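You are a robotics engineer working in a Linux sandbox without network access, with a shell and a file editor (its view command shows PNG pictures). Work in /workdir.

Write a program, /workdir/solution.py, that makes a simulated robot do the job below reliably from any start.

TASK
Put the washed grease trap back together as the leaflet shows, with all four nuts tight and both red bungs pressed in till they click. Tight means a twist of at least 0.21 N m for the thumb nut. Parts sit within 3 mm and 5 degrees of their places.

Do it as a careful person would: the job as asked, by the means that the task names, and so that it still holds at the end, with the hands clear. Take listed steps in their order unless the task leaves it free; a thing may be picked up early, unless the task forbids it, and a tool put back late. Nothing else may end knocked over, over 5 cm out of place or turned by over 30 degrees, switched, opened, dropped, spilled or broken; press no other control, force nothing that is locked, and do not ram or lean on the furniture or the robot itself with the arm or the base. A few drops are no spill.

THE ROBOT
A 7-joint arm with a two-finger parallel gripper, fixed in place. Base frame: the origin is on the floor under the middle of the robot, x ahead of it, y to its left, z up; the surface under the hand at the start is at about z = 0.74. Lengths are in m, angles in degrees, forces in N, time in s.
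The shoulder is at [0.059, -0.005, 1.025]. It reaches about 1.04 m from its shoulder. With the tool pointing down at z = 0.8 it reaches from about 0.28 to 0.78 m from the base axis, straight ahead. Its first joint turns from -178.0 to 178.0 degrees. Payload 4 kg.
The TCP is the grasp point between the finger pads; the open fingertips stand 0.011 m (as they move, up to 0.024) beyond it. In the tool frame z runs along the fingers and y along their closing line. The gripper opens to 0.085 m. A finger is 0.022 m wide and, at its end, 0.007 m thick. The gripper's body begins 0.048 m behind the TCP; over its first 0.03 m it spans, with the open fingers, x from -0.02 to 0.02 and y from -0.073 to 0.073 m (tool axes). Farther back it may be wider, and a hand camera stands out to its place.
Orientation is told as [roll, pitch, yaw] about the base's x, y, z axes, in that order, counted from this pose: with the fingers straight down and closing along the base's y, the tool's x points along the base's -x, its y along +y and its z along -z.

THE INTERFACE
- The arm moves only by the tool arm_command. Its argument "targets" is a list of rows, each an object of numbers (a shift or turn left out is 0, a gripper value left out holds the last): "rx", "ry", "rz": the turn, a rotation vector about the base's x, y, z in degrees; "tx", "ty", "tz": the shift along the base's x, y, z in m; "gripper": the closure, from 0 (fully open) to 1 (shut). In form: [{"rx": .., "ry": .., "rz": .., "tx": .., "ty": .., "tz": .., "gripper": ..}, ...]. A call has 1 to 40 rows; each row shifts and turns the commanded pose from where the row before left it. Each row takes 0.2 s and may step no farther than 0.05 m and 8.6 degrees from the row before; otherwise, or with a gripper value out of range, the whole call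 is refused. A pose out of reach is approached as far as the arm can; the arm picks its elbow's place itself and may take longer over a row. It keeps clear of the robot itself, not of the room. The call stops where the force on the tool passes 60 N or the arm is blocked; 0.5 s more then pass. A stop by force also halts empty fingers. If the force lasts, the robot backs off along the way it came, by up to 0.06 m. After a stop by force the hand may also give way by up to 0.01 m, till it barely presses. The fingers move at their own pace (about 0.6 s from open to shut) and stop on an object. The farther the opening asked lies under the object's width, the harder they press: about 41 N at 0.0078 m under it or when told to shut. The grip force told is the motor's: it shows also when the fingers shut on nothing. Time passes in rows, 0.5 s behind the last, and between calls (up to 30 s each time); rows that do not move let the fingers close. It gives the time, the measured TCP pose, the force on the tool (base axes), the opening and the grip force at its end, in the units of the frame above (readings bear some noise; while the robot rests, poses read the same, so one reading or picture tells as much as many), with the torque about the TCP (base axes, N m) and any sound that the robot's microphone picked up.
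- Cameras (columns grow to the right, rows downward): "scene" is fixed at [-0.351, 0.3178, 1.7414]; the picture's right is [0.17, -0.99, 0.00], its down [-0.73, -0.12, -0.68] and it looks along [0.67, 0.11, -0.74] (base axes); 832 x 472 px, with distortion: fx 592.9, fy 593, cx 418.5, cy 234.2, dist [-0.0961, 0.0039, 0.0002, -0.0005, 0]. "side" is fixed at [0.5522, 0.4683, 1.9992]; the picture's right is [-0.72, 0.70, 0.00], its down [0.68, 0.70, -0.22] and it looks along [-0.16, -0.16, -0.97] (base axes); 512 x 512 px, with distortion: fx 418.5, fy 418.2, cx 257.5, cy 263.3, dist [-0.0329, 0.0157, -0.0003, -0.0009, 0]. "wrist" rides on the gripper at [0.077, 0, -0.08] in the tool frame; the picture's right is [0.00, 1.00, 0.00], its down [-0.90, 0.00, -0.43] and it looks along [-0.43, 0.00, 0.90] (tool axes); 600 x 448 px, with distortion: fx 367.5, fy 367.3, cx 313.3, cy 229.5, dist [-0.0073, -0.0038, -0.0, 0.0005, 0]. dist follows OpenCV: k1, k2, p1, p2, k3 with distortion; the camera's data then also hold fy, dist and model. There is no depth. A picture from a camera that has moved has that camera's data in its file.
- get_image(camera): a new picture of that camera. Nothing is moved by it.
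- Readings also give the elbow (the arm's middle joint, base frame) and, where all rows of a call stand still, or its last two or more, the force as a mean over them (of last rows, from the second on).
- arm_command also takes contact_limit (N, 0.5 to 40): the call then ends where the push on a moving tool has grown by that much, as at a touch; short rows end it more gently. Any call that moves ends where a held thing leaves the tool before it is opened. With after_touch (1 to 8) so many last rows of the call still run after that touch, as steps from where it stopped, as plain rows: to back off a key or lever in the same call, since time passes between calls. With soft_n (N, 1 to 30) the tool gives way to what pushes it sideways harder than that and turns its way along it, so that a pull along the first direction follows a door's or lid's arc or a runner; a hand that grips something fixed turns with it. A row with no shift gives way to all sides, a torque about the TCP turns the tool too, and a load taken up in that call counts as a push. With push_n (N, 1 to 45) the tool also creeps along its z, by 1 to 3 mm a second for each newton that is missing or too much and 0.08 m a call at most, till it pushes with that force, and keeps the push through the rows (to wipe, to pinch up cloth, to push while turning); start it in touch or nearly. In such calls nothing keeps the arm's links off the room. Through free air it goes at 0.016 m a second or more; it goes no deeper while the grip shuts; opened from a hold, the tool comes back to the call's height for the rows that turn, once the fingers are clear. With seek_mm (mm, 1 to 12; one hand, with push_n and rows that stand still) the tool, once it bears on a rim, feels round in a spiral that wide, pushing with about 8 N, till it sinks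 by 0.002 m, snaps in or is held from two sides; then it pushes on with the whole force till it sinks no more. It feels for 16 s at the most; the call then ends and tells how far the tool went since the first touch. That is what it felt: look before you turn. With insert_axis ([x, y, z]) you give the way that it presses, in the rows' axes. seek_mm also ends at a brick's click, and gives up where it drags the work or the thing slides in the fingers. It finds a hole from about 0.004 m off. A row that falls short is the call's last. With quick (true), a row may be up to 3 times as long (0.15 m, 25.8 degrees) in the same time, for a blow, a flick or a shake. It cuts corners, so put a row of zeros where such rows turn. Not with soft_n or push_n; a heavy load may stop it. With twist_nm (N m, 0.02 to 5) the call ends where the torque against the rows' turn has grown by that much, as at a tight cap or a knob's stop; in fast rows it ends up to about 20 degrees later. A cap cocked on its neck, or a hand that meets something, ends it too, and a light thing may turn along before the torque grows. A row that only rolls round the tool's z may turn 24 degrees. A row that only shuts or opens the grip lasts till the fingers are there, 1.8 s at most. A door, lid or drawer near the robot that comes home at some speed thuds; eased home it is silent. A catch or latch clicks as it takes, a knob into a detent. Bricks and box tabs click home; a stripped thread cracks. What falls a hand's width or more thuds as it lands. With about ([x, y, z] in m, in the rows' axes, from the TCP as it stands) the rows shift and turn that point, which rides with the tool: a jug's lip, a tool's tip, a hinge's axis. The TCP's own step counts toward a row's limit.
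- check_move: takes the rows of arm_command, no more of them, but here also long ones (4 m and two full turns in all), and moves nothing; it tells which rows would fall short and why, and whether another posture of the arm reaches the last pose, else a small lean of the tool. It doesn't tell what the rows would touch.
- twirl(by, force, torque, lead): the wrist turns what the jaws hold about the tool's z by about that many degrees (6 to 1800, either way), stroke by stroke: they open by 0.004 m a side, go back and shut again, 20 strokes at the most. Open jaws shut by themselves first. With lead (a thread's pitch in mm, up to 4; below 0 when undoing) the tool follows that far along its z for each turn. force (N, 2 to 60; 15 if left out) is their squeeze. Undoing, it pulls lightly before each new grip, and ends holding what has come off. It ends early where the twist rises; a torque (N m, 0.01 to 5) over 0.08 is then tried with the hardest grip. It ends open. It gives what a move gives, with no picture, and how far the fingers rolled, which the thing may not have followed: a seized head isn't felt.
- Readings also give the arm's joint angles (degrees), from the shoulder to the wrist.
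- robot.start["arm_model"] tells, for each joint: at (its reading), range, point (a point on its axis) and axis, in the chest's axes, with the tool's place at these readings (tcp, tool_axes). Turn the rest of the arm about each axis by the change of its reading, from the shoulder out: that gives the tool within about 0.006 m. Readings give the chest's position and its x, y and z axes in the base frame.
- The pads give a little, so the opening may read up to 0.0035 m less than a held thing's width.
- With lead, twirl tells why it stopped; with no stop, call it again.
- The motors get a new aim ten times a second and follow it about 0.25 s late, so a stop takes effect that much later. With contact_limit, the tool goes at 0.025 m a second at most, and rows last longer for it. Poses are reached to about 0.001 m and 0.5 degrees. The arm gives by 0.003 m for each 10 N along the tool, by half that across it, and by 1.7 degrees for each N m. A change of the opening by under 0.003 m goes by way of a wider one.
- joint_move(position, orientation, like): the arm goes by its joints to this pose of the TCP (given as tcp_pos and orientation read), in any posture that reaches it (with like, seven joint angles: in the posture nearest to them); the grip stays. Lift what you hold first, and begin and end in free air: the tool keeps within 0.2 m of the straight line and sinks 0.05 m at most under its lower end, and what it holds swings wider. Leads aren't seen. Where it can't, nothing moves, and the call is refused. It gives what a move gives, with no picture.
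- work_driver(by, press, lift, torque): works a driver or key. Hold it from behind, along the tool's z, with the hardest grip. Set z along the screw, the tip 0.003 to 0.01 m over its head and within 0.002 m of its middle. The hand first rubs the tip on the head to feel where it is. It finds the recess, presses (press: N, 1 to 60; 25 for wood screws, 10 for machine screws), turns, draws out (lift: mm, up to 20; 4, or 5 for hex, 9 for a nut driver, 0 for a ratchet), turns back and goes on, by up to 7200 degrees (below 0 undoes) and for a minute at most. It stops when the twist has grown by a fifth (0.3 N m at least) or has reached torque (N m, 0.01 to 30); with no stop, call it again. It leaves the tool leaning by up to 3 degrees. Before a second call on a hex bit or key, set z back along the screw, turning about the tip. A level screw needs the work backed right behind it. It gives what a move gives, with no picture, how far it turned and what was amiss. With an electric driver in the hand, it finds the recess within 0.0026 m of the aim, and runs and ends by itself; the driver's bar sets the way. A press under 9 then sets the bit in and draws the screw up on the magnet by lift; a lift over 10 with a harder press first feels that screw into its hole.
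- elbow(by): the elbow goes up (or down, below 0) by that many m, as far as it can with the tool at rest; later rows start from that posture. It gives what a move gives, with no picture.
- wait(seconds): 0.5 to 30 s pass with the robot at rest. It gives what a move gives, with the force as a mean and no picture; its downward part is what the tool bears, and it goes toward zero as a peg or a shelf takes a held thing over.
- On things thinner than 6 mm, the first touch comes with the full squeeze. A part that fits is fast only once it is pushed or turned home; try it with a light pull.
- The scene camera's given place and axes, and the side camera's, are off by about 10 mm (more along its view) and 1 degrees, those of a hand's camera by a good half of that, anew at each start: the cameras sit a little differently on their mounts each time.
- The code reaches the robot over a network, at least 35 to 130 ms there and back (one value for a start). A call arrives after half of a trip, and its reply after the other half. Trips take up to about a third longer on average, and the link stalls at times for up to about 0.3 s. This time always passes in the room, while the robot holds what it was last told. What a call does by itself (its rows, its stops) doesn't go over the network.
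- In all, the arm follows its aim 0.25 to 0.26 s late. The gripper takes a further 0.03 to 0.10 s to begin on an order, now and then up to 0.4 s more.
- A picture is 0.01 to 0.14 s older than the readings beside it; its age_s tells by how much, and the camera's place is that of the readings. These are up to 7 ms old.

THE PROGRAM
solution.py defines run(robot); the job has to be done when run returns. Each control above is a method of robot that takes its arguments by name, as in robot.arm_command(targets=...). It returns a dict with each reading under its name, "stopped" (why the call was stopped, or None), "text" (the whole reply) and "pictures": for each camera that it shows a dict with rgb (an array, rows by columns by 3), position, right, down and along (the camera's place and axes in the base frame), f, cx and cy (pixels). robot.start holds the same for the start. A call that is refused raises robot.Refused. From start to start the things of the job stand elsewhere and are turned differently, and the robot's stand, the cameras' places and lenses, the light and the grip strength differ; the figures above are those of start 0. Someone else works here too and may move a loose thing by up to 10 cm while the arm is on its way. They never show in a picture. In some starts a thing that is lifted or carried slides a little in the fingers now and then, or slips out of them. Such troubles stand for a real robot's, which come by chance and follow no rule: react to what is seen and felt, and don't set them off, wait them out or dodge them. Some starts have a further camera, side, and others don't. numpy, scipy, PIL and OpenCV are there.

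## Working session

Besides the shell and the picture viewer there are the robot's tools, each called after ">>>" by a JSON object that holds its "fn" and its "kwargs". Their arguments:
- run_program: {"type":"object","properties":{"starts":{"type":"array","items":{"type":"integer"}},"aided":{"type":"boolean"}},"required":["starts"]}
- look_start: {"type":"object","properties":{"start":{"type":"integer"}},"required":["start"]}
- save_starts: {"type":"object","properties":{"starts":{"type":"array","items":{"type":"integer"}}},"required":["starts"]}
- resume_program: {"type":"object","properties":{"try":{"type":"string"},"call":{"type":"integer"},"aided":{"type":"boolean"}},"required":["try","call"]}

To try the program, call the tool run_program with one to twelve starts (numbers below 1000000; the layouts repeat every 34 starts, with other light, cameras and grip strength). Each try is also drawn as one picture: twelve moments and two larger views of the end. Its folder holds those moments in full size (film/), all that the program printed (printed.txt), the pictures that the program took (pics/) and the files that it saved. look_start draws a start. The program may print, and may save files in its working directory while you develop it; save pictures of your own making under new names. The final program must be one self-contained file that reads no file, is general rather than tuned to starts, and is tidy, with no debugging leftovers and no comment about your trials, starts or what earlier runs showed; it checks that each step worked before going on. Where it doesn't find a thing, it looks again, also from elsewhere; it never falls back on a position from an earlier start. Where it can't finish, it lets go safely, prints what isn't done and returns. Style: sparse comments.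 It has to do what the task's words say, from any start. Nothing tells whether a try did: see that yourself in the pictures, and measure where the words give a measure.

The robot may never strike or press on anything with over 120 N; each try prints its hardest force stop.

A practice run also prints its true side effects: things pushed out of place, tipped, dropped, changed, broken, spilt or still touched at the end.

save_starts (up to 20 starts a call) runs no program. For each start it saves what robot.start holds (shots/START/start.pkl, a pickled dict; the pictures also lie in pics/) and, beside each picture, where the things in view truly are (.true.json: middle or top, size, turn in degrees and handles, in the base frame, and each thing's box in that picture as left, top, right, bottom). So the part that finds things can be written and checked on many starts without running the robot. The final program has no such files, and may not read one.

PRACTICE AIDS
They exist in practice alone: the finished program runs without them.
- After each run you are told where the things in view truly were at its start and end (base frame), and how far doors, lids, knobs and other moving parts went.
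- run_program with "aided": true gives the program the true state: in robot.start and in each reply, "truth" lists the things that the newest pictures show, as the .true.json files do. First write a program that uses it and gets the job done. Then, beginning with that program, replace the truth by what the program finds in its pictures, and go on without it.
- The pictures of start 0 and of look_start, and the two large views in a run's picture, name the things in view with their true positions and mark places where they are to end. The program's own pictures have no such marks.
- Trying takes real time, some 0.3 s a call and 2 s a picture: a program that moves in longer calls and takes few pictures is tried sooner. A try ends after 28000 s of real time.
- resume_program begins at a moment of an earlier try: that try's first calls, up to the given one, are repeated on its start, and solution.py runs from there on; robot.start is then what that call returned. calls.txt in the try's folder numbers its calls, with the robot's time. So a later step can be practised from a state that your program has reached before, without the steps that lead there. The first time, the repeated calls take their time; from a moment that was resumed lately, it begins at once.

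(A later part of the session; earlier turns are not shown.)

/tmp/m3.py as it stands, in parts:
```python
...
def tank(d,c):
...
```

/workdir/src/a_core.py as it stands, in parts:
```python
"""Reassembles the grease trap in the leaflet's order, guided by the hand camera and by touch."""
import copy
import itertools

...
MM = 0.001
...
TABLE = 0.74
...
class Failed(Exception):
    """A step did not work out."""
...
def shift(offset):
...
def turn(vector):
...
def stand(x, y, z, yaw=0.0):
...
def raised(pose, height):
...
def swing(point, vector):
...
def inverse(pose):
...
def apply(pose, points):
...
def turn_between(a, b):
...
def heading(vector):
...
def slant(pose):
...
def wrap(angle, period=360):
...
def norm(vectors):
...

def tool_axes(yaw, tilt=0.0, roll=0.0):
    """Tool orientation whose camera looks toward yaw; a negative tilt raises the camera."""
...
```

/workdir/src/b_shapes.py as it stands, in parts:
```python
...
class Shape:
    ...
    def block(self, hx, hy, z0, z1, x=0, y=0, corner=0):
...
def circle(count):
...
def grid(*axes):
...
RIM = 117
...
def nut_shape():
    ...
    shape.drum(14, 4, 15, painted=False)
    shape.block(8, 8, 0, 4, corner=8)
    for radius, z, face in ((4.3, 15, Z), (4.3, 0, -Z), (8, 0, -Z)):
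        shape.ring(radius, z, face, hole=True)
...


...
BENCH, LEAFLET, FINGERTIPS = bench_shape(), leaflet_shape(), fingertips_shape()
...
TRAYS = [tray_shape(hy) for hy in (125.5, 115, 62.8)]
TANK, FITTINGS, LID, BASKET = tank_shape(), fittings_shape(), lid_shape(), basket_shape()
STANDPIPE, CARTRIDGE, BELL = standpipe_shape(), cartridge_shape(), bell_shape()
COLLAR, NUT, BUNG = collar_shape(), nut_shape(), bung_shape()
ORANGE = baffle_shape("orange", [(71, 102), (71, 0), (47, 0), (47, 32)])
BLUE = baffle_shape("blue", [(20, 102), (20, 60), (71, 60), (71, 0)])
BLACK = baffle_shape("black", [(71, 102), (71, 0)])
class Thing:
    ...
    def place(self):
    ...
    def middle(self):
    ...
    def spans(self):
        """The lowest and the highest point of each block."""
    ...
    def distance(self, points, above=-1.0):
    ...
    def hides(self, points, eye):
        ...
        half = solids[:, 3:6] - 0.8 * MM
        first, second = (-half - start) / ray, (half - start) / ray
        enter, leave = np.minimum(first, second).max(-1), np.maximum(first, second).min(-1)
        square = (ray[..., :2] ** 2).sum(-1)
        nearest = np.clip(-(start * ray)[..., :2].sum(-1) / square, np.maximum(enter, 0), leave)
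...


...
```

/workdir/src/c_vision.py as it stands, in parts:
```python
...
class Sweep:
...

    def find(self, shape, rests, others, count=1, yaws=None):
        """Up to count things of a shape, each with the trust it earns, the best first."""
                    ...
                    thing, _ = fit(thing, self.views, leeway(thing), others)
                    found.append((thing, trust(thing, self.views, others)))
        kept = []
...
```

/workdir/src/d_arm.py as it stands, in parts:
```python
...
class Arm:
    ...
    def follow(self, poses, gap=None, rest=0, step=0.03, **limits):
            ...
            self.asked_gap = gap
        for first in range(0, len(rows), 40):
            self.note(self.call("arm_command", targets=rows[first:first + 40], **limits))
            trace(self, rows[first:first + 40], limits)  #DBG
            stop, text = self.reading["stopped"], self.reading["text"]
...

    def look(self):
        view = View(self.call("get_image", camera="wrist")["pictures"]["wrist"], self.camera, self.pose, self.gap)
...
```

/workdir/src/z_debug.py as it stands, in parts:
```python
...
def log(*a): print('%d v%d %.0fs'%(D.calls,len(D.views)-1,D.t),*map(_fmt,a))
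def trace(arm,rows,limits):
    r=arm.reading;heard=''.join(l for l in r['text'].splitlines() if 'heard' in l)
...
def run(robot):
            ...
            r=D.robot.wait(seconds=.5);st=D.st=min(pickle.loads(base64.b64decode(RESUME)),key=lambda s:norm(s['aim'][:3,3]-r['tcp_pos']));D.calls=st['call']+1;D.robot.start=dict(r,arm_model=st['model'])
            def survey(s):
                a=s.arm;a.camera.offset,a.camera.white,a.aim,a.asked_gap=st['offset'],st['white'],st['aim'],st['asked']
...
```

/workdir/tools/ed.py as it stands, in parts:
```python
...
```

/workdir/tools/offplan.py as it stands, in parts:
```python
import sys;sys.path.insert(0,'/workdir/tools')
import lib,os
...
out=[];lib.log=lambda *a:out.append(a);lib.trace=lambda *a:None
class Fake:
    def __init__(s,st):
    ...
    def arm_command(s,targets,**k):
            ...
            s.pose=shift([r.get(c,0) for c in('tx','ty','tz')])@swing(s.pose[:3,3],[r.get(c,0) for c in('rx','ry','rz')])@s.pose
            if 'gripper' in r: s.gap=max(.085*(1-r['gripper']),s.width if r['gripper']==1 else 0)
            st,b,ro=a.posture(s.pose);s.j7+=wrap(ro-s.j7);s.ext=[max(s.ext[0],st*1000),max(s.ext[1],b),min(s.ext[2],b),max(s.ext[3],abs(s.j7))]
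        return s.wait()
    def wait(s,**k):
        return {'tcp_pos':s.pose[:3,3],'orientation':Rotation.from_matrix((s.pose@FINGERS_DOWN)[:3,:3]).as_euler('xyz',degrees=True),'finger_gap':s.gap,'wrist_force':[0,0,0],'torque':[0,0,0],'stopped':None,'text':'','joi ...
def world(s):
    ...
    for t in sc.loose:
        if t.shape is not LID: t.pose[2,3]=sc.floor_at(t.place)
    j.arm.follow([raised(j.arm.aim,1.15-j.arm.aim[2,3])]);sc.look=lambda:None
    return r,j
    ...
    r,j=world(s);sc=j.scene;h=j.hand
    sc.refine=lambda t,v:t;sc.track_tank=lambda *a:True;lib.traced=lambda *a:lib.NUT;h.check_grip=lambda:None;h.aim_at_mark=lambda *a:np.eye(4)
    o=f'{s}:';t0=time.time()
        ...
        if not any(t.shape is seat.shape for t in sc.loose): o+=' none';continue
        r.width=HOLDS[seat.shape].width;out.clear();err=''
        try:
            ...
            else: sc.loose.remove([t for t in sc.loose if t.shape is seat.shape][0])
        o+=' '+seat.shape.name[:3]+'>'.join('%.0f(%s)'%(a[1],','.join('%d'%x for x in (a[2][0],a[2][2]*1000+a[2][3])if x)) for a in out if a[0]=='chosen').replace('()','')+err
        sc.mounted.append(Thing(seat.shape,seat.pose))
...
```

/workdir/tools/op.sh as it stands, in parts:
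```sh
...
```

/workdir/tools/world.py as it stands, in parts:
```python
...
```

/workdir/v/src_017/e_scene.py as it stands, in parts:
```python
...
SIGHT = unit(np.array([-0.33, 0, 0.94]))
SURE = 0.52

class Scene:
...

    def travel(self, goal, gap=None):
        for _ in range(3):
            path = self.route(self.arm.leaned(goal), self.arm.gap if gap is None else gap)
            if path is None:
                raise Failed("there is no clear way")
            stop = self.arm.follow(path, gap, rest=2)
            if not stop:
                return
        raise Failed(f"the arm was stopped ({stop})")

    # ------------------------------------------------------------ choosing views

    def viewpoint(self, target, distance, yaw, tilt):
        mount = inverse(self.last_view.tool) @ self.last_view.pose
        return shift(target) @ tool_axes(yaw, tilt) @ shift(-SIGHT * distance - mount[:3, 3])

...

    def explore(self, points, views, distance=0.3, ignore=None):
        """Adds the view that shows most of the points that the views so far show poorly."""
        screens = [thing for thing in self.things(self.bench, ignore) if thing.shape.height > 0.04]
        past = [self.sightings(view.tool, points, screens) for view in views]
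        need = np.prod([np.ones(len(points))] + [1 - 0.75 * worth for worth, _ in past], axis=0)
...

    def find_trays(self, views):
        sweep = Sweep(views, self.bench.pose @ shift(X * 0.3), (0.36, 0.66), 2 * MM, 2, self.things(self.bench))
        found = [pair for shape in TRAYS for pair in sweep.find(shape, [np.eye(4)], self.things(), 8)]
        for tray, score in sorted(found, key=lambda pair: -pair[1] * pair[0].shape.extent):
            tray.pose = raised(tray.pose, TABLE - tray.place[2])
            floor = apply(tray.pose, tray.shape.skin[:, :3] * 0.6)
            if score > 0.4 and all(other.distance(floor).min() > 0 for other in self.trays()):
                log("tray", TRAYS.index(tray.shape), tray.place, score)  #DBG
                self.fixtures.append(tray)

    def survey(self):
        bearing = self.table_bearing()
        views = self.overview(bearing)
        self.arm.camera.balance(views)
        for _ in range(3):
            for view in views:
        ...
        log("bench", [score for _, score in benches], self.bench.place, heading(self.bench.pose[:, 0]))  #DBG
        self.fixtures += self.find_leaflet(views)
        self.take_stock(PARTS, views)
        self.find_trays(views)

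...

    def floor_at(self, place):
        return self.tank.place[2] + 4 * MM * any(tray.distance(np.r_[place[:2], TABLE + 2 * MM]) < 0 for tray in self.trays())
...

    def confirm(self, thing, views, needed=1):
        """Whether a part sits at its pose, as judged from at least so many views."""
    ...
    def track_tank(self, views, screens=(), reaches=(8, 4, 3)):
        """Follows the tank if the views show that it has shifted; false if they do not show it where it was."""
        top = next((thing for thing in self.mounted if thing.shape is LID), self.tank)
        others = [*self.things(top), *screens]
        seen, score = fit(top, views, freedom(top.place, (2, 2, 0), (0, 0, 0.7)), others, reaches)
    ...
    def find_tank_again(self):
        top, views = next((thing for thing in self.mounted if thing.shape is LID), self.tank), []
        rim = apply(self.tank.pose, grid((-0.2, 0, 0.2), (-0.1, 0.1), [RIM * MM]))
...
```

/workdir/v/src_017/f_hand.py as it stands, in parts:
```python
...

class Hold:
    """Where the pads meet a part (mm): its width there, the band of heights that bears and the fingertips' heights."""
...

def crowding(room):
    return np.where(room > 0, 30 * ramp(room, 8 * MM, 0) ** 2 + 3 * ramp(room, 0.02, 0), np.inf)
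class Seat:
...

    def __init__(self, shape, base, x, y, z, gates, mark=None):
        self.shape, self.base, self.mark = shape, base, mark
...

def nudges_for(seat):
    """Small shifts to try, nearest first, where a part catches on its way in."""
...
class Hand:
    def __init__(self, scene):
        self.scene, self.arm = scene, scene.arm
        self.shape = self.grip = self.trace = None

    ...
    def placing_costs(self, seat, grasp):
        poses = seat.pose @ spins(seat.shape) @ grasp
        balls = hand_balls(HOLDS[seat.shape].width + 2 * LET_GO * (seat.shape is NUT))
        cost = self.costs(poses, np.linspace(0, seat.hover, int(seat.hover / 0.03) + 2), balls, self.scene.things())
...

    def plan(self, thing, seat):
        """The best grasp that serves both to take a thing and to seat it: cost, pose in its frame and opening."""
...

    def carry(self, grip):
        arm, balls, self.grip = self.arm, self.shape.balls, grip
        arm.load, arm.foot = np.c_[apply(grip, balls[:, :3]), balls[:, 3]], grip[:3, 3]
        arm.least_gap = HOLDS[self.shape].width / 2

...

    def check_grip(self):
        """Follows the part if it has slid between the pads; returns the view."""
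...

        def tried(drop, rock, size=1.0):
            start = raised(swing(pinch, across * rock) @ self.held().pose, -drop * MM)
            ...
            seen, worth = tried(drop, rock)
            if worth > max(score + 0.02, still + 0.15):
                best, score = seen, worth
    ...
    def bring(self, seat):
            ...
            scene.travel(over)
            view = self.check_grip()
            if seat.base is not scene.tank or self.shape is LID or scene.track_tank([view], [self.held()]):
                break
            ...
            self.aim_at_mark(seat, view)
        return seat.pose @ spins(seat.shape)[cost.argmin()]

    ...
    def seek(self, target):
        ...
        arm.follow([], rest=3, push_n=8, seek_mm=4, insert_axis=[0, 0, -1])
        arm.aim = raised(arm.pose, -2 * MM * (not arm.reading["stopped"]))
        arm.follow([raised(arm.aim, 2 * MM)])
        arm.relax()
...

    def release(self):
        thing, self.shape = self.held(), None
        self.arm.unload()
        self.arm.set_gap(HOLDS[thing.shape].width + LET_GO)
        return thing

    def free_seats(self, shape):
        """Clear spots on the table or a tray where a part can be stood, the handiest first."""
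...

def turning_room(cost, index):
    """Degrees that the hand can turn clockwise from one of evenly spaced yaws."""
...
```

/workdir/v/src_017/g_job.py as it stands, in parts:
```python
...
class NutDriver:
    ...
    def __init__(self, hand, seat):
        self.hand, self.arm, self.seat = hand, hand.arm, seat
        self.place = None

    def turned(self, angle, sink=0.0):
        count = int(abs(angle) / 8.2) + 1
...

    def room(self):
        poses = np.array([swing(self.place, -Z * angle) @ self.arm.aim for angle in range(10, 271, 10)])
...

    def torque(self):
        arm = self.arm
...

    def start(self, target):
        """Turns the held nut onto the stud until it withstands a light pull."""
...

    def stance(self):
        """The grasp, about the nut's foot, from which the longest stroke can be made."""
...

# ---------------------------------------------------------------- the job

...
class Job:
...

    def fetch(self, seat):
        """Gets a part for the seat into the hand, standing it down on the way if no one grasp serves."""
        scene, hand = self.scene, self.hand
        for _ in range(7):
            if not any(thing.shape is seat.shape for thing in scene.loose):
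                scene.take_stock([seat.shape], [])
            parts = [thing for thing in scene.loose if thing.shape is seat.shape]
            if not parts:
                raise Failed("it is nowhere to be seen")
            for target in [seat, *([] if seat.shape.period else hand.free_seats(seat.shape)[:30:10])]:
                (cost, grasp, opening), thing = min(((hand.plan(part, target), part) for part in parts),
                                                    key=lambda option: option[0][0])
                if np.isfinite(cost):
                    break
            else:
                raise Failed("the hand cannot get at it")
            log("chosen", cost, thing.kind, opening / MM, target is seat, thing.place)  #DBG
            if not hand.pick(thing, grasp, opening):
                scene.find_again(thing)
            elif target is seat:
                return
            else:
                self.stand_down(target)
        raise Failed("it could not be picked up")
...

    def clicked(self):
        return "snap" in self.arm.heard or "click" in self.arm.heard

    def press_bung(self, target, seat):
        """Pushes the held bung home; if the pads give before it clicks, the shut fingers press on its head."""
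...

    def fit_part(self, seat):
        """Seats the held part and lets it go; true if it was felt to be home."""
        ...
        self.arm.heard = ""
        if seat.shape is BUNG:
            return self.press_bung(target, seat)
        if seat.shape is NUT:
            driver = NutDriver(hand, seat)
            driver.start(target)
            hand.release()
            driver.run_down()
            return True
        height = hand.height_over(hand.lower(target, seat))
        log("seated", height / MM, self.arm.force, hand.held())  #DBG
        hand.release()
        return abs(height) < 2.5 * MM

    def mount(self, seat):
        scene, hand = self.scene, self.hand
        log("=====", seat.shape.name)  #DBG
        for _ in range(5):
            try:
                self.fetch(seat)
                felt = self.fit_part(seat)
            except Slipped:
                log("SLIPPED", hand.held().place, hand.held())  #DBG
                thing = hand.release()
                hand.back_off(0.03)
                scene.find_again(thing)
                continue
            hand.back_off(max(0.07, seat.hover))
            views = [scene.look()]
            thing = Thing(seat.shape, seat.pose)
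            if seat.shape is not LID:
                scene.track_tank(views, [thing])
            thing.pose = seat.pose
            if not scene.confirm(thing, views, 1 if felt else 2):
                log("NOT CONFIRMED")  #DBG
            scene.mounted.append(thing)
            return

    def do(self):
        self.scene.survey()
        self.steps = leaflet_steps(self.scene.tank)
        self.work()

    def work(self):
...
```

```bash
cd /workdir && cat > /tmp/e.py <<'E'
import sys;sys.path.insert(0,'/workdir/tools')
from ed import edit
edit('b_','shape.block(8, 8, 0, 4, corner=8)','shape.block(8.5, 8.5, 0, 4, corner=8.5)','(8, 0, -Z)):','(8.5, 0, -Z)):')
edit('c_',
'def find(self, shape, rests, others, count=1, yaws=None):','def find(self, shape, rests, others, count=1, yaws=None, weight=lambda thing: 1.0):',
'found.append((thing, trust(thing, self.views, others)))','found.append((thing, trust(thing, self.views, others) * weight(thing)))')
edit('e_',
'SURE = 0.52','FAIR, SURE = 0.52, 0.62\nUPRIGHT, FLAT, ANYHOW = (0,), (0, 90, 180), (0, 25, 55, 90, 125, 155, 180)',
('    def travel(self','    # ------------------------------------------------------------ choosing'),
'''    def travel(self, goal, gap=None):
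        arm = self.arm
        arm.raise_elbow()
        for attempt in range(3):
            path = self.route(arm.leaned(goal), arm.gap if gap is None else gap)
            if path is None:
                raise Failed("there is no clear way")
            stop = arm.follow(path, gap, rest=2)
            if not stop:
                return
            if attempt or "force" not in stop:
                arm.unwind()
        raise Failed(f"the arm was stopped ({stop})")

''',
'distance=0.3, ignore=None):','distance=0.3):',
'''        screens = [thing for thing in self.things(self.bench, ignore) if thing.shape.height > 0.04]
''','''        screens = self.screens()
''',
'''    def look(self):''','''    def screens(self):
        return [thing for thing in self.things() if thing.spans()[1].max() > TABLE + 0.08]

    def top(self):
        return next((thing for thing in self.mounted if thing.shape is LID), self.tank)

    def look(self):''',
('    def find_trays','    def survey'),
'''    def find_trays(self, views):
        """Finds the three trays: the best candidates, one of each size, that do not overlap."""
        sweep = Sweep(views, self.bench.pose @ shift(X * 0.3), (0.36, 0.66), 2 * MM, 2, self.things(self.bench))
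        found = [[[]] + [[pair] for pair in sweep.find(shape, [np.eye(4)], self.things(), 6) if pair[1] > 0.3]
                 for shape in TRAYS]

        def worth(pairs):
            apart = all(norm(a.place - b.place) > 0.15 for (a, _), (b, _) in itertools.combinations(pairs, 2))
            return apart * sum(score for _, score in pairs)

        for tray, score in max((sum(choice, []) for choice in itertools.product(*found)), key=worth):
            log("tray", TRAYS.index(tray.shape), tray.place, score)  #DBG
            self.fixtures.append(Thing(tray.shape, raised(tray.pose, self.tank.place[2] - tray.place[2])))

''',
'''        bearing = self.table_bearing()
''','''        bearing = self.arm.facing = self.table_bearing()
''',
'''        self.fixtures += self.find_leaflet(views)
        self.take_stock(PARTS, views)
''','''        self.arm.facing = heading(self.bench.pose[:, 0])
        self.fixtures += self.find_leaflet(views)
        self.take_stock(PARTS, views, UPRIGHT)
''',
('    def floor_at','    def confirm'),
'''    def floors(self):
        """What loose parts may lie on, and how high that is over the table."""
        inside = RIM + 3 if self.top().shape is LID else 7
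        return [(self.top(), inside * MM), *((tray, 4 * MM) for tray in self.trays())]

    def floor_under(self, point):
        table = self.tank.place[2]
        return table + max([0] + [height for thing, height in self.floors() if table + height < point[2]
                                  and thing.distance(np.r_[point[:2], table + height - 1.5 * MM]) < 0])

    def missing(self, shape):
        return PARTS[shape] - sum(thing.shape is shape for thing in self.loose + self.mounted)

    def spot_parts(self, shapes, views, patch, half, angles, least=FAIR, perches=()):
        """Notes the missing parts that the views show, tipped by one of the angles, on a floor or a perch."""
        heights = {0, *(height for _, height in self.floors())}

        def footing(thing):
            if angles is UPRIGHT or thing.shape.period:
                return 1.0
            floors = [self.floor_under(thing.middle), *(perch[2] for perch in perches if norm(perch - thing.place) < 0.01)]
            flat = abs(wrap(slant(thing.pose), 90)) < 6
            return ramp(np.abs(np.subtract(floors, thing.bottom)).min(), 5 * MM, 1.3 * MM) * (1.0 if flat else 0.9)

        for big in (True, False):
            sweep = Sweep(views, patch, half, 2 * MM, 2) if big else Sweep(views, patch, half, screens=self.screens())
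            for shape in (shape for shape in shapes if bool(shape.period) == big and self.missing(shape)):
                if big or angles is UPRIGHT:
                    rests = [shift(Z * floor * MM) for floor in ((16, 10) if shape is LID else (4,) if big else (0, 4))]
                else:
                    rests = [raised(resting(shape, angle), height) for angle in angles for height in heights
                             if angle <= 90 or shape not in (STANDPIPE, COLLAR)]
                rests += [shift(Z * (perch[2] - TABLE)) for perch in perches]
                for thing, score in sweep.find(shape, rests, self.things(), self.missing(shape), weight=footing):
                    log("spot", shape.name, thing.middle, slant(thing.pose), score, thing)  #DBG
                    if score > least:
                        self.loose.append(thing)

    def take_stock(self, shapes, views, angles):
        """Looks over the whole table, into ever more corners, until no part of these shapes is missing."""
        cells = apply(self.bench.pose, grid(np.arange(0.01, 0.62, 0.03), np.arange(-0.57, 0.58, 0.03), [0.012]))
        cells = cells[norm(cells - self.arm.shoulder) < 0.98]
        for thing in self.things(*self.trays()):
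            cells = cells[thing.distance(cells) > 0.008]
        for _ in range(14):
            if views:
                self.spot_parts(shapes, views, self.bench.pose @ shift(X * 0.32), (0.38, 0.66), angles)
            if not any(map(self.missing, shapes)):
                return
            self.explore(cells, views)

    def find_again(self, thing, perches=()):
        """Forgets where a part was and looks for it, first near by."""
        log("find again", thing.shape.name)  #DBG
        self.loose = [other for other in self.loose if other is not thing]
        shape, patch, views = thing.shape, shift([*thing.middle[:2], TABLE]), []
        cells = apply(patch, np.vstack([circle(3) * 0.01, circle(8) * 0.04, circle(8) * 0.1]))
        cells[:, 2] = [self.floor_under(cell + Z) + 0.015 for cell in cells]
        lost, half = self.missing(shape), [0.15 + shape.extent] * 2
        for count in range(6):
            self.explore(cells, views, 0.24 + shape.extent / 2)
            if len(views) > 1:
                self.review(views)
                self.spot_parts([shape], views, patch, half, FLAT if count < 3 else ANYHOW, SURE if count < 4 else FAIR, perches)
                self.spot_parts([other for other in PARTS if other is not shape], views, patch, (0.3, 0.3), UPRIGHT, SURE)
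                if self.missing(shape) < lost:
                    return
        self.take_stock([shape], views, FLAT)

    def track_trays(self, views, reaches):
        for tray in self.trays():
            others = self.things(tray)
            seen, score = fit(tray, views, freedom(tray.place, (3, 3, 0), Z), others, reaches)
            if score > max(0.5, support(tray, views, others) + 0.03):
                log("tray moved", (seen.place - tray.place) / MM, score)  #DBG
                tray.pose = seen.pose

    def review(self, views):
        """Brings the trays and the small loose parts up to date, forgetting those that are plainly gone."""
        for reaches in ((40, 24, 12, 6, 3), (8, 4, 3)):
            self.track_trays(views, reaches)
        for thing in list(self.loose):
            near = [view for view in views if norm(view.pose[:3, 3] - thing.middle) < 0.45]
            if not thing.shape.period and len(sights_of(thing, near, self.things(thing))) > 1:
                seen, score = fit(thing, near, freedom(thing.place, (3, 3, 0)), self.things(thing), (8, 4))
                thing.pose = seen.pose
                if score < 0.33:
                    log("NOTE gone", thing.shape.name, thing.place, score)  #DBG
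                    self.loose.remove(thing)

    def refine(self, thing, views):
        """The thing as the views show it, standing on what is under it, or None if it is no longer there."""
        others, level = self.things(thing), np.delete(leeway(thing), 2, axis=1)
        seen, _ = fit(thing, views, leeway(thing) if thing.shape.period else level, others, (8, 4))
        drop = seen.bottom - self.floor_under(seen.middle)
        if thing.shape is not LID and abs(drop) < 3 * MM:
            seen, _ = fit(Thing(seen.shape, raised(seen.pose, -drop)), views, level, others)
        score = support(seen, views[-1:], others) * (0.4 + 0.6 * colour_share(seen, views, others, 0.8))
        log("refine", thing.shape.name, (seen.place - thing.place) / MM, slant(seen.pose), score, seen)  #DBG
        return seen if score > (0.4 if len(views) == 1 else 0.3) else None

''',
'''        top = next((thing for thing in self.mounted if thing.shape is LID), self.tank)
        others =''','''        top = self.top()
        others =''',
'''        top, views = next((thing for thing in self.mounted if thing.shape is LID), self.tank), []''','''        top, views = self.top(), []''')
edit('f_',
('class Hold:','def crowding'),
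'''TILTS = (0, -8, 8, -16, 16, -24, 24, -32, 32, -40, 40, -48, -56)
SPARES = (18 * MM, 7 * MM)
LET_GO = 5 * MM
SQUEEZE = 9 * MM


def leaning(tilt):
    return abs(tilt) * (0.2 if tilt > 0 else 0.12)


class Hold:
    """Where the pads meet a part (mm): its width there, the band of heights that bears and the fingertips' heights."""

    def __init__(self, width, band, tips, yaw=0, slides=(0,), rolls=(0,)):
        self.width, self.band, self.tips = width * MM, np.array(band) * MM, np.array(tips) * MM
        self.yaw, self.slides, self.rolls = yaw, np.array(slides) * MM, rolls

    def grasp(self, tilt, tip, slide=0.0, roll=0.0):
        """The tool's pose in the part's frame, with the bearing patch of the pads on the part's axis."""
        axes = tool_axes(0, tilt, roll)
        pad = apply(axes, grid(np.linspace(-11, 11, 12) * MM, [0], tip_length(self.width) - np.arange(37) * MM))
        lift = tip - pad[:, 2].min()
        patch = pad[(pad[:, 2] + lift >= self.band[0]) & (pad[:, 2] + lift <= self.band[1])].mean(0)
        return turn(Z * self.yaw) @ shift((slide - patch[0], -patch[1], lift)) @ axes

    def weakness(self, grasp):
        """The cost of bearing on only a short length of a round part, allowing for a miss of 2 mm."""
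        x, _, z = apply(inverse(grasp), grid((-2 * MM, 2 * MM), [0], np.arange(*self.band, 0.25 * MM))).T
        bite = 0.25 * ((np.abs(x) < 11 * MM) & (z < tip_length(self.width))).reshape(2, -1).sum(1).min()
        return 5 * max(0.0, 7 - bite) if bite >= 3 else np.inf


PLATE_SLIDES, SMALL_SLIDES = (0, -20, 20, -40, 40), (0, -3, 3, -6, 6)
HOLDS = {
    STANDPIPE: Hold(31.7, (30, 66), (40, 48)),
    CARTRIDGE: Hold(25, (72, 88), (66,)),
    BELL: Hold(15.6, (44, 66), (46.5,)),
    ORANGE: Hold(4, (0, 102), (74, 82), 90, PLATE_SLIDES),
    BLUE: Hold(4, (0, 102), (82, 88), 90),
    BLACK: Hold(4, (78, 102), (82, 88), 90, PLATE_SLIDES),
    BASKET: Hold(5.8, (94, 100), (80,), 90, rolls=(0, -15, 15, -30, 30)),
    LID: Hold(9.4, (34, 43), (20,), rolls=(0, -15, 15, -30, 30)),
    COLLAR: Hold(17.5, (0, 9), (1.3,), slides=SMALL_SLIDES),
    NUT: Hold(27.5, (4, 15), (1.8, 5, 9), slides=SMALL_SLIDES),
    BUNG: Hold(31.3, (9, 21), (8.5, 11, 15), slides=SMALL_SLIDES),
}
SQUAT = (COLLAR, NUT, BUNG)


@functools.lru_cache(None)
def grasps_for(shape, angle):
    """Grasps with which a part can be set down tipped by an angle, each with its cost, the plainest first."""
    hold = HOLDS[shape]
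    if angle:
        axis, tip = shift(Z * hold.band.mean()) @ turn(-Y * angle), tip_length(hold.width)
        grasps = [(leaning(tilt) + 0.6 * abs(x) + 0.3 * (12 - depth), axis @ tool_axes(0, tilt) @ shift((x * MM, 0, depth * MM - tip)))
                  for tilt, x, depth in grid(TILTS, (0, -4, 4, -8, 8), (1, 3, 5, 8, 12))]
        room = clearance([grasp for _, grasp in grasps], hand_balls(hold.width + 4 * MM), [Thing(shape, np.eye(4))])
        grasps = itertools.compress(grasps, room > 0)
    else:
        grasps = [(leaning(tilt) + 0.2 * abs(roll) + (0.6 * abs(slide) + tip - hold.tips[0]) / MM, hold.grasp(tilt, tip, slide, roll))
                  for tilt, tip, slide, roll in grid(TILTS, hold.tips, hold.slides, hold.rolls)]
    grasps = [(cost + (0 if shape.period else hold.weakness(grasp)), grasp) for cost, grasp in grasps]
    return sorted((pair for pair in grasps if np.isfinite(pair[0])), key=first)


def spins(shape):
    return np.array([turn(Z * yaw) for yaw in range(0, 360, shape.period or 10)])


''',
('    def __init__(self, shape, base, x','def nudges_for'),
'''    def __init__(self, shape, base, x, y, z, gates, mark=None, angle=0):
        self.shape, self.base, self.mark, self.angle = shape, base, mark, angle
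        self.local, self.gates = shift(np.array([x, y, z]) * MM), np.array(gates) * MM

    @property
    def pose(self):
        return self.base.pose @ self.local

    @property
    def targets(self):
        if not self.angle:
            return self.pose @ spins(self.shape)
        return np.array([self.pose @ turn(Z * yaw) @ resting(self.shape, self.angle) for yaw in (70, 90, 110, 250, 270, 290)])

    @property
    def hover(self):
        return self.gates[0] + 12 * MM

    @property
    def perches(self):
        return [apply(self.pose, Z * height) for height in (0, *self.gates)]


Plan = collections.namedtuple("Plan", "cost thing seat grasp opening drag", defaults=(np.inf, *[None] * 5))


''',
('        poses = seat.pose @ spins(seat.shape) @ grasp','        balls = hand_balls(HOLDS'),'        poses = seat.targets @ grasp\n',
('    def plan(self','    def carry'),
'''    def plan_move(self, thing, seat, toll, best):
        """The best grasp both to take a thing and to seat it, if with the toll that beats the best plan so far."""
        hold, others = HOLDS[thing.shape], self.scene.things(thing)
        for oddness, grasp in grasps_for(thing.shape, seat.angle):
            grasps, placing = spins(thing.shape) @ grasp, None
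            axes = (thing.pose @ grasps)[:, 2]
            grasps = grasps[(axes[:, 2] < -0.45) & (np.abs(axes[:, 1]) < (0.6 if thing.shape.period else 0.1))]
            for extra, spare in zip((0, 4), SPARES):
                if toll + oddness + extra >= best.cost or not len(grasps):
                    break
                if placing is None:
                    placing = self.placing_costs(seat, grasp)[1].min()
                base = toll + oddness + extra + placing
                if base < best.cost:
                    balls = np.vstack([hand_balls(hold.width + spare), hand_balls(hold.width)])
                    cost = base + self.costs(thing.pose @ grasps, (0, 0.012, 0.035, 0.06), balls, others)
                    if cost.min() < best.cost:
                        best = Plan(cost.min(), thing, seat, grasps[cost.argmin()], hold.width + spare)
        return best

    def plan_detour(self, thing, toll, best):
        """A move to a free spot, on which a fallen part is also turned toward upright."""
        for angle in (0, 30, -30, 90, -90, 180):
            if abs(angle) < slant(thing.pose) + 20 and (abs(angle) != 30 or thing.shape is COLLAR):
                for spot in self.free_spots(thing):
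                    seat = Seat(thing.shape, spot, 0, 0, 0, [20], angle=angle)
                    best = self.plan_move(thing, seat, toll + 10 + 0.7 * abs(angle), best)
        return best

    def plan_drag(self, thing, seat, toll, best):
        """A slide of a small part into the open, under the shut fingers, after which it can be taken."""
        others = self.scene.things(thing)
        steps, table = circle(16) * 0.022, inverse(self.scene.bench.pose)
        paths = thing.middle + steps[:, None] * np.linspace(0, 1, 6)[:, None]
        low, high = (np.min([other.distance(paths + Z * rise, thing.bottom + 2 * MM + rise) for other in others], axis=0)
                     for rise in (0, 0.05))
        radius = thing.shape.solids[:, 3].max()
        free = (low.min(1) > np.minimum(low[:, 0] - MM, radius)) & (apply(table, paths[:, -1])[:, 0] > radius + 5 * MM)
        room = np.minimum(low[:, -1], 0.035) + 0.5 * np.minimum(high[:, -1], 0.08)
        for step in steps[free][np.argsort(-room[free])][:4:3]:
            moved, bound = Thing(thing.shape, shift(step) @ thing.pose), Plan(best.cost)
            after = self.plan_detour(moved, toll + 12, self.plan_move(moved, seat, 12, bound))
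            if after.thing or np.isinf(best.cost):
                pose = self.fingertip_pose(np.r_[thing.middle[:2], thing.spans()[1].max()] + step / 8, others, step)
                if pose is not None:
                    best = Plan(min(after.cost, 500), thing, grasp=pose, drag=step)
        return best

    def plan(self, parts, seat):
        """The next move toward getting one of the parts onto the seat."""
        best, toll = Plan(), np.inf
        for oddness, grasp in grasps_for(seat.shape, 0):
            if oddness < toll:
                toll = min(toll, oddness + self.placing_costs(seat, grasp)[1].min())
        for thing in parts:
            best = self.plan_move(thing, seat, 0, best)
        for thing in parts:
            if best.cost > toll + 10 and not thing.shape.period:
                best = self.plan_detour(thing, toll, best)
            if best.cost > toll + 12 and thing.shape in SQUAT:
                best = self.plan_drag(thing, seat, toll, best)
        if not best.thing:
            raise Failed("the hand cannot get at it")
        return best

    def fingertip_pose(self, point, others, step=0 * X):
        """The tool's pose with the shut fingers' end on a point, from where they can also move by a step."""
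        options = []
        for tilt in TILTS:
            end = X * 0.01 * np.sign(tilt) + Z * tip_length(0)
            poses = shift(point) @ spins(BUNG) @ tool_axes(0, tilt) @ shift(-end)
            cost = sum(self.costs(shift(way) @ poses, (3 * MM, 0.03), hand_balls(0), others) for way in (0 * X, step))
            options.append((cost.min() + 2 * leaning(tilt), poses[cost.argmin()]))
        cost, pose = min(options, key=first)
        return pose if np.isfinite(cost) else None

    def drag(self, pose, step):
        arm = self.arm
        self.scene.travel(raised(pose, 0.03), 0.0)
        if not arm.settle(raised(pose, 4 * MM)) and arm.feel(raised(pose, -5 * MM), 2.5):
            arm.follow([], rest=3, push_n=2.5)
            arm.follow([shift(step) @ arm.aim], step=3 * MM, push_n=2.5)
        self.back_off(0.06)

    def pick(self, thing, grasp, opening):
        """Takes a thing; false if it turns out not to be where it was."""
        arm, scene, width = self.arm, self.scene, HOLDS[thing.shape].width
        scene.travel(raised(thing.pose @ grasp, 0.06), opening)
        views = []
        for height in (0.03, 0, 0):
            views.append(scene.look())
            seen = scene.refine(thing, views)
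            if not seen or norm(seen.middle - thing.middle) > 5 * MM:
                return self.back_off(0.07)
            thing.pose = seen.pose
            if height and thing.shape in SQUAT:
                scene.track_trays(views, (14, 8, 4))
                if clearance([thing.pose @ grasp], hand_balls(opening), scene.trays())[0] < 0:
                    return self.back_off(0.07)
            goal = raised(thing.pose @ grasp, height)
            if norm(goal[:3, 3] - arm.pose[:3, 3]) > 0.7 * MM and arm.feel(goal, 4, 2):
                if arm.pose[2, 3] > goal[2, 3] + 1.5 * MM:
                    return self.back_off(0.07)
        arm.set_gap(max(0.0, width - SQUEEZE))
        if abs(arm.gap - width) > 2.5 * MM:
            arm.set_gap(opening)
            return self.back_off(0.07)
        scene.loose.remove(thing)
        self.shape = thing.shape
        self.carry(self.squeezed(thing, inverse(grasp)))
        self.origin, self.trace = self.held(), traced(self.held(), scene.look())
        log("grip", arm.gap / MM, arm.reading["grip_force"], len(self.trace.edges), self.held())  #DBG
        if arm.feel(raised(arm.aim, 0.012), 9, 0):
            raise Failed("it is stuck")
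        arm.follow([raised(arm.aim, 0.04)], step=0.015)
        return True

''',
'arm.least_gap = HOLDS[self.shape].width / 2','arm.least_gap = (HOLDS[self.shape].width + arm.asked_gap) / 2',
'self.shape = self.grip = self.trace = None','self.shape = self.grip = self.trace = self.origin = None',
'    def check_grip(self):','    def check_grip(self, *guesses):',
('        def tried(drop','            if worth >'),
'''        def tried(pose, size=1.0):
            return fit(Thing(self.trace, pose), [view], moves * size, (), (5, 3))

        best, score = _, still = tried(self.held().pose, np.array([0.3, 1, 0.06, 1, 0.1, 1]))
        slid = [raised(swing(pinch, across * rock) @ self.held().pose, -drop * MM)
                for drop, rock in itertools.product((0, 2, -2, 4, 6, 8, 11, 14, 17, 20), (0, -4, 4, -9, 9))]
        for seen, worth in map(tried, [*slid, *guesses]):
''',
'max(score + 0.02, still + 0.15):','max(score + 0.02, still + 0.15, 0.3):',
'return seat.pose @ spins(seat.shape)[cost.argmin()]','return seat.targets[cost.argmin()]',
'''                    self.check_grip()
''','''                    self.check_grip(*(swing(target[:3, 3], arm.pose[:3, 1] * rock) @ target for rock in range(-9, 10, 3)))
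''',
'''        arm.aim = raised(arm.pose, -2 * MM * (not arm.reading["stopped"]))
''','''        arm.aim = raised(arm.aim, -2 * MM * (not arm.reading["stopped"]))
''',
('    def free_seats','def turning_room'),
'''    def set_down(self, seat):
        self.arm.feel(self.tool_for(self.bring(seat), -0.01), 3)
        return self.release()

    def put_back(self):
        """Returns the held part to where it was taken from, or at least onto whatever is under it."""
        target = self.origin.pose
        try:
            if norm(self.held().place - self.origin.place) > 0.02:
                self.back_off(max(0.0, min(0.13, TABLE + 0.15 - self.held().bottom)))
                self.scene.travel(self.tool_for(target, 0.05))
                self.check_grip()
            self.lower(target, Seat(self.shape, self.origin, 0, 0, 0, [14]), 6 * MM)
        except Slipped:
            pass
        except Failed:
            self.arm.least_gap = -1.0
            self.arm.feel(raised(self.arm.aim, TABLE - self.held().bottom), 3)
        return self.release()

    def free_spots(self, thing):
        """Clear spots on the table or the small tray where a part can be stood, each facing away from the robot."""
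        scene, others = self.scene, self.scene.things(thing)
        cells = apply(scene.bench.pose, grid(np.arange(0.08, 0.5, 0.02), np.arange(-0.5, 0.51, 0.02), [0.01]))
        low = np.min([other.distance(cells, TABLE + 6 * MM) for other in others], axis=0) - max(0.016, thing.shape.extent / 2)
        high = np.min([other.distance(cells + Z * 0.06, TABLE + 0.03) for other in others], axis=0)
        away = cells - self.arm.shoulder
        cost = np.abs(norm(away[:, :2]) - 0.48) - 2 * np.minimum(high, 0.14) - 4 * np.minimum(low, 0.03)
        for tray in scene.trays():
            if tray.shape is not TRAYS[-1]:
                low[tray.distance(cells - Z * 8 * MM) < 0] = 0
        spots = []
        for index in np.argsort(cost):
            if low[index] > 0.01 and len(spots) < 2 and all(norm(cells[index] - spot.place) > 0.1 for spot in spots):
                spots.append(Thing(BENCH, stand(*cells[index, :2], scene.floor_under(cells[index]), heading(away[index]))))
        return spots


''')
edit('a_','import copy\n','import collections\nimport copy\nimport functools\n','def tool_axes','def first(pair):\n    return pair[0]\n\n\ndef tool_axes')
edit('d_','for first in range(0, len(rows), 40):','for begin in range(0, len(rows), 40):','targets=rows[first:first + 40]','targets=rows[begin:begin + 40]','trace(self, rows[first:first + 40]','trace(self, rows[begin:begin + 40]')
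edit('b_',('        first, second = (-half','        square ='),'''        sides = (-half - start) / ray, (half - start) / ray
        enter, leave = np.minimum(*sides).max(-1), np.maximum(*sides).min(-1)
''')
edit('g_',
('    def turned(self','    def room'),'''    def turned(self, angle, sink=0.0, step=8.2):
        count = int(abs(angle) / step) + 1
        return [raised(swing(self.place, -Z * angle * t) @ self.arm.aim, -sink * t) for t in np.arange(1, count + 1) / count]

''',
'        self.place = None','        self.place = self.stance = None',
('    def torque(self','    def start'),'',
('    def stance(self','# ---------------------------------------------------------------- the job'),
'''    def best_stance(self):
        """The grasp, about the nut's foot, from which the longest stroke can be made."""
        options = []
        for tilt in TILTS:
            poses, cost = self.hand.placing_costs(self.seat, HOLDS[NUT].grasp(tilt, MM))
            options.append((cost.min() + 0.15 * abs(tilt), shift(-self.seat.pose[:3, 3]) @ poses[cost.argmin()]))
        return min(options, key=first)[1]

    def stroke(self, angle, squeeze, twist, step=8.2):
        """Grips, turns, opens and goes back; returns whether the twist was reached, and the angle turned."""
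        arm, width = self.arm, HOLDS[NUT].width
        arm.set_gap(width - squeeze)
        if abs(arm.gap - width) > 2 * MM:
            raise Failed("it came off the stud")
        begin, left = arm.aim, max(0.0, self.place[2] - self.seat.pose[2, 3])
        stop = arm.follow(self.turned(angle, min(left, PITCH * angle / 360), step), twist_nm=twist)
        if stop:
            angle = (10 - turn_between(begin, arm.pose)[2]) % 360 - 10
        log("stroke", twist, angle, bool(stop), arm.force, arm.gap / MM, left / MM, Thing(NUT, shift(self.place)))  #DBG
        self.place = self.place - Z * min(left, PITCH * angle / 360)
        astray = norm(arm.force[:2]) > 4
        arm.set_gap(0.038)
        arm.follow([*self.turned(-angle)[:-1], shift(self.place) @ self.stance], rest=2)
        if astray:
            self.centre()
            arm.settle(shift(self.place) @ self.stance)
        return "torque" in (stop or ""), angle

    def run_down(self):
        """Spins the nut down with a light grip, then pulls it tight; true once it has withstood the twist twice."""
        self.stance = self.best_stance()
        self.hand.back_off(0.025)
        self.hand.scene.travel(raised(shift(self.place) @ self.stance, 0.025), 0.038)
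        self.centre()
        self.arm.settle(shift(self.place) @ self.stance)
        length, total, resisted = max(30, self.room() // 30 * 30), 0, False
        while total < 1.7 * FREE_RUN:
            firm = resisted or total + length / 2 > FREE_RUN
            resisted, angle = self.stroke(length, SQUEEZE if firm else 3.5 * MM, 0.18 if firm else 0.14)
            total += max(angle, 30)
            if firm and resisted:
                for twist in TIGHT + np.array([0.09, 0.05, 0.025, 0.01]):
                    if all(self.stroke(min(length, 60), SQUEEZE, float(twist), 6.1)[0] for _ in range(2)):
                        log("NOTE tight", twist, total)  #DBG
                        return True
        return False


''',
('    def fetch(self','    def clicked'),
'''    def fetch(self, seat):
        """Gets a part for the seat into the hand, first moving it into the open or upright where that is needed."""
        scene, hand = self.scene, self.hand
        for _ in range(10):
            if not any(thing.shape is seat.shape for thing in scene.loose):
                scene.take_stock([seat.shape], [], FLAT)
            parts = [thing for thing in scene.loose if thing.shape is seat.shape]
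            if not parts:
                raise Failed("it is nowhere to be seen")
            plan = hand.plan(parts, seat)
            thing = plan.thing
            describe(plan, seat)  #DBG
            if plan.drag is not None:
                hand.drag(plan.grasp, plan.drag)
            elif hand.pick(thing, plan.grasp, plan.opening):
                if plan.seat is seat:
                    return
                thing = hand.set_down(plan.seat)
                hand.back_off(0.06)
            scene.find_again(thing)
        raise Failed("it could not be picked up")

''',
('    def press_bung','    def fit_part'),
'''    def press_bung(self, seat):
        """Presses on the bung's head with the shut fingers until it clicks."""
        arm, hand = self.arm, self.hand
        pose = hand.fingertip_pose(apply(seat.pose, Z * BUNG.height), self.scene.things())
        for force in (25, 40):
            if pose is not None and not self.clicked():
                hand.back_off(0.04)
                self.scene.travel(raised(pose, 0.025), 0.0)
                arm.settle(raised(pose, 0.01))
                arm.feel(raised(pose, -0.016), force)
                log("pressed", arm.heard, (arm.pose[:3, 3] - pose[:3, 3]) / MM)  #DBG
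        return self.clicked()

''',
('        if seat.shape is BUNG:\n            return self.press','    def do(self'),
'''        if seat.shape is NUT:
            driver = NutDriver(hand, seat)
            driver.start(target)
            hand.release()
            return driver.run_down()
        near = 6 * MM if seat.shape is BUNG else 2.5 * MM
        height = hand.height_over(hand.lower(target, seat, near))
        log("seated", height / MM, self.arm.force, hand.held())  #DBG
        if height > max(near, seat.gates[-1] - 5 * MM):
            raise Failed("it does not go in")
        hand.release()
        return self.press_bung(seat) if seat.shape is BUNG else abs(height) < near

    def attempt(self, seat):
        """One go at fitting a part; returns what went wrong, or None."""
        scene, hand = self.scene, self.hand
        hand.dropped = None
        try:
            self.fetch(seat)
            felt, fault = self.fit_part(seat), "it is not home"
        except Failed as failure:
            log("NOTE fault", str(failure), hand.shape and hand.held())  #DBG
            felt, fault = False, str(failure)
            if hand.shape:
                hand.release() if isinstance(failure, Slipped) else hand.put_back()
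        if not hand.dropped:
            return fault
        hand.back_off(max(0.07, min(seat.hover, 0.97 - self.arm.pose[2, 3])))
        if norm((hand.dropped.place - seat.pose[:3, 3])[:2]) < 0.02:
            views = [scene.look()]
            if seat.shape is not LID:
                scene.track_tank(views, [Thing(seat.shape, seat.pose)])
            thing = Thing(seat.shape, seat.pose)
            if (felt or seat.shape not in (NUT, BUNG)) and scene.confirm(thing, views, 1 if felt else 2):
                scene.mounted.append(thing)
                return None
            log("NOT CONFIRMED")  #DBG
        scene.find_again(hand.dropped, seat.perches)
        return fault

    def mount(self, seat):
        log("=====", seat.shape.name)  #DBG
        for _ in range(5):
            fault = self.attempt(seat)
            if not fault:
                return
        raise Failed(f"{seat.shape.name}: {fault}")

''')
edit('f_','self.shape = self.grip = self.trace = self.origin = None','self.shape = self.grip = self.trace = self.origin = self.dropped = None',
('    def release(self','    def set_down'),'''    def release(self):
        self.dropped, self.shape = self.held(), None
        self.arm.unload()
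        self.arm.set_gap(HOLDS[self.dropped.shape].width + LET_GO)
        return self.dropped

''')
edit('z_','def trace(arm','''def describe(p,seat):
    t=p.thing
    if p.drag is not None: return log('NOTE chosen DRAG',p.cost,p.drag/MM,t.middle,slant(t.pose))
    w=t.pose@p.grasp
    log(('' if p.seat is seat else 'NOTE via %d '%p.seat.angle)+'chosen',p.cost,'tilt',int(round(np.degrees(np.arcsin(-w[2,0])))),p.grasp[:3,3]/MM,p.opening/MM,t.middle,slant(t.pose))
def trace(arm''')
E
python3 /tmp/e.py && python3 tools/world.py 017 && python3 - <<'E'
p='/workdir/tools/offplan.py';t=open(p).read()
t=t.replace("s.width if r['gripper']==1 else 0)","s.width)").replace("sc.floor_at(t.place)","sc.floor_under(t.middle)")
t=t.replace("    def wait(s","    Refused=KeyError\n    def wait(s").replace("'torque':[0,0,0],","'torque':[0,0,0],'grip_force':0,")
t=t.replace("sc.look=lambda:None","sc.look=lambda:None;j.arm.facing=heading(sc.bench.pose[:,0]);h=j.hand\n    sc.refine=lambda t,v:t;sc.track_tank=lambda *a:True;sc.track_trays=lambda *a:0;lib.traced=lambda *a:lib.NUT;h.check_grip=lambda:None;h.aim_at_mark=lambda *a:np.eye(4)\n    def again(t):\n        if t not in sc.loose:\n            if slant(t.pose)<40: t.pose=shift(t.middle)\n            t.pose=raised(t.pose,sc.floor_under(t.middle+.012*Z)-t.bottom);sc.loose.append(t)\n        else: t.pose=shift(PL[-1][0].drag)@t.pose\n    sc.find_again=again")
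t=t.replace("class Fake:","PL=[];lib.describe=lambda p,seat:PL.append((p,'%.0f'%p.cost+('D' if p.drag is not None else '(%d)'%round(np.degrees(np.arcsin(-(p.thing.pose@p.grasp)[2,0])))+('' if p.seat is seat else 'V%d'%p.seat.angle))))\nclass Fake:")
i=t.index("    sc.refine=lambda t,v:t;sc.track_tank=lambda *a:True;lib.traced");t=t[:i]+t[t.index("\n",i)+1:]
i=t.index("        o+=' '+seat.shape.name[:3]");t=t[:i]+"        o+=' '+seat.shape.name[:3]+'>'.join(x for _,x in PL).replace('(0)','')+err"+t[t.index("\n",i):]
t=t.replace("out.clear()","PL.clear()")
open(p,'w').write(t)
E
ls v/w[0-9]*.pkl | wc -l; time tools/op.sh
```

```text
14
0: ora10(-8) lid2(1) col12 col12 col19 col24(24) nut10(8) nut19(8) t34 [731 106  19 165]
1: ora10 lid0(1) col12 col15(8) col16 col22(-8) nut10 nut20(16) t25 [731 116  16 166]
2: ora11(-8) lid5(1) col19(-24) col13(-8) col10 nut18(-24) nut13 nut14 t27 [731 105  20 158]
3: ora9 lid1(1) col10 col13 col14(8) col20(-8) nut13(-16) nut12(8) t17 [731 106  18 167]
4: ora11 lid3 col22(-24) col24(16) nut11(8) nut24(-16) nut13 nut44D>22(-32) t51 [731 100  23 175]
5: ora22(-24) lid3(-15) col17(-8) col21(8) col34D>14(-8) nut12(-8) nut26(-32) nut!THE HAND CANNOT  t116 [731 102  17 156]
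8: ora15(-24) lid2(-9) col18(-8) col12 col16 nut16(-8) t18 [731 103  16 158]
11: sta2!THERE IS NO CLEA ora10(-8) lid1(-1) col16(8) col19(8) col29D>13 nut20(8) nut26(24) none t82 [728 101  15 167]
13: ora28(-48) lid1(-8) col20(-24) col28(-24) nut25(-32) nut17(8) nut33(-40) bun10(16) t30 [731 101  19 171]
18: ora40(-40) lid3(-23) col10 col18(-24) col22(24) nut18(-40) nut31V0>19(-32) bun10(-8) t20 [731 102  23 156]
22: ora11(-8) blu10(-16) bla55(-24) col22(-24) col23(-24) col10 col10 nut21(-40) nut28(-40) nut11 t16 [731  99  18 167]
24: ora13(-24) lid0 col19(-24) col21(16) col24D>12 col27D>11 nut16(-32) nut22(-16) nut10(8) t48 [731 106  22 169]
26: ora14(-24) bla10(-24) col19(-24) col28(-40) col10 col11 nut18(-24) nut34V0>23(-40) nut11 t20 [731  99  20 169]
29: sta16(-24) ora11(-16) lid2(-6) col21(-24) col29D>16(-8) col26D>11 col28(8) nut22(-32) nut16(-8) nut14 t42 [731 105  16 154]
real	4m48.240s
user	8m52.526s
sys	0m6.272s
```

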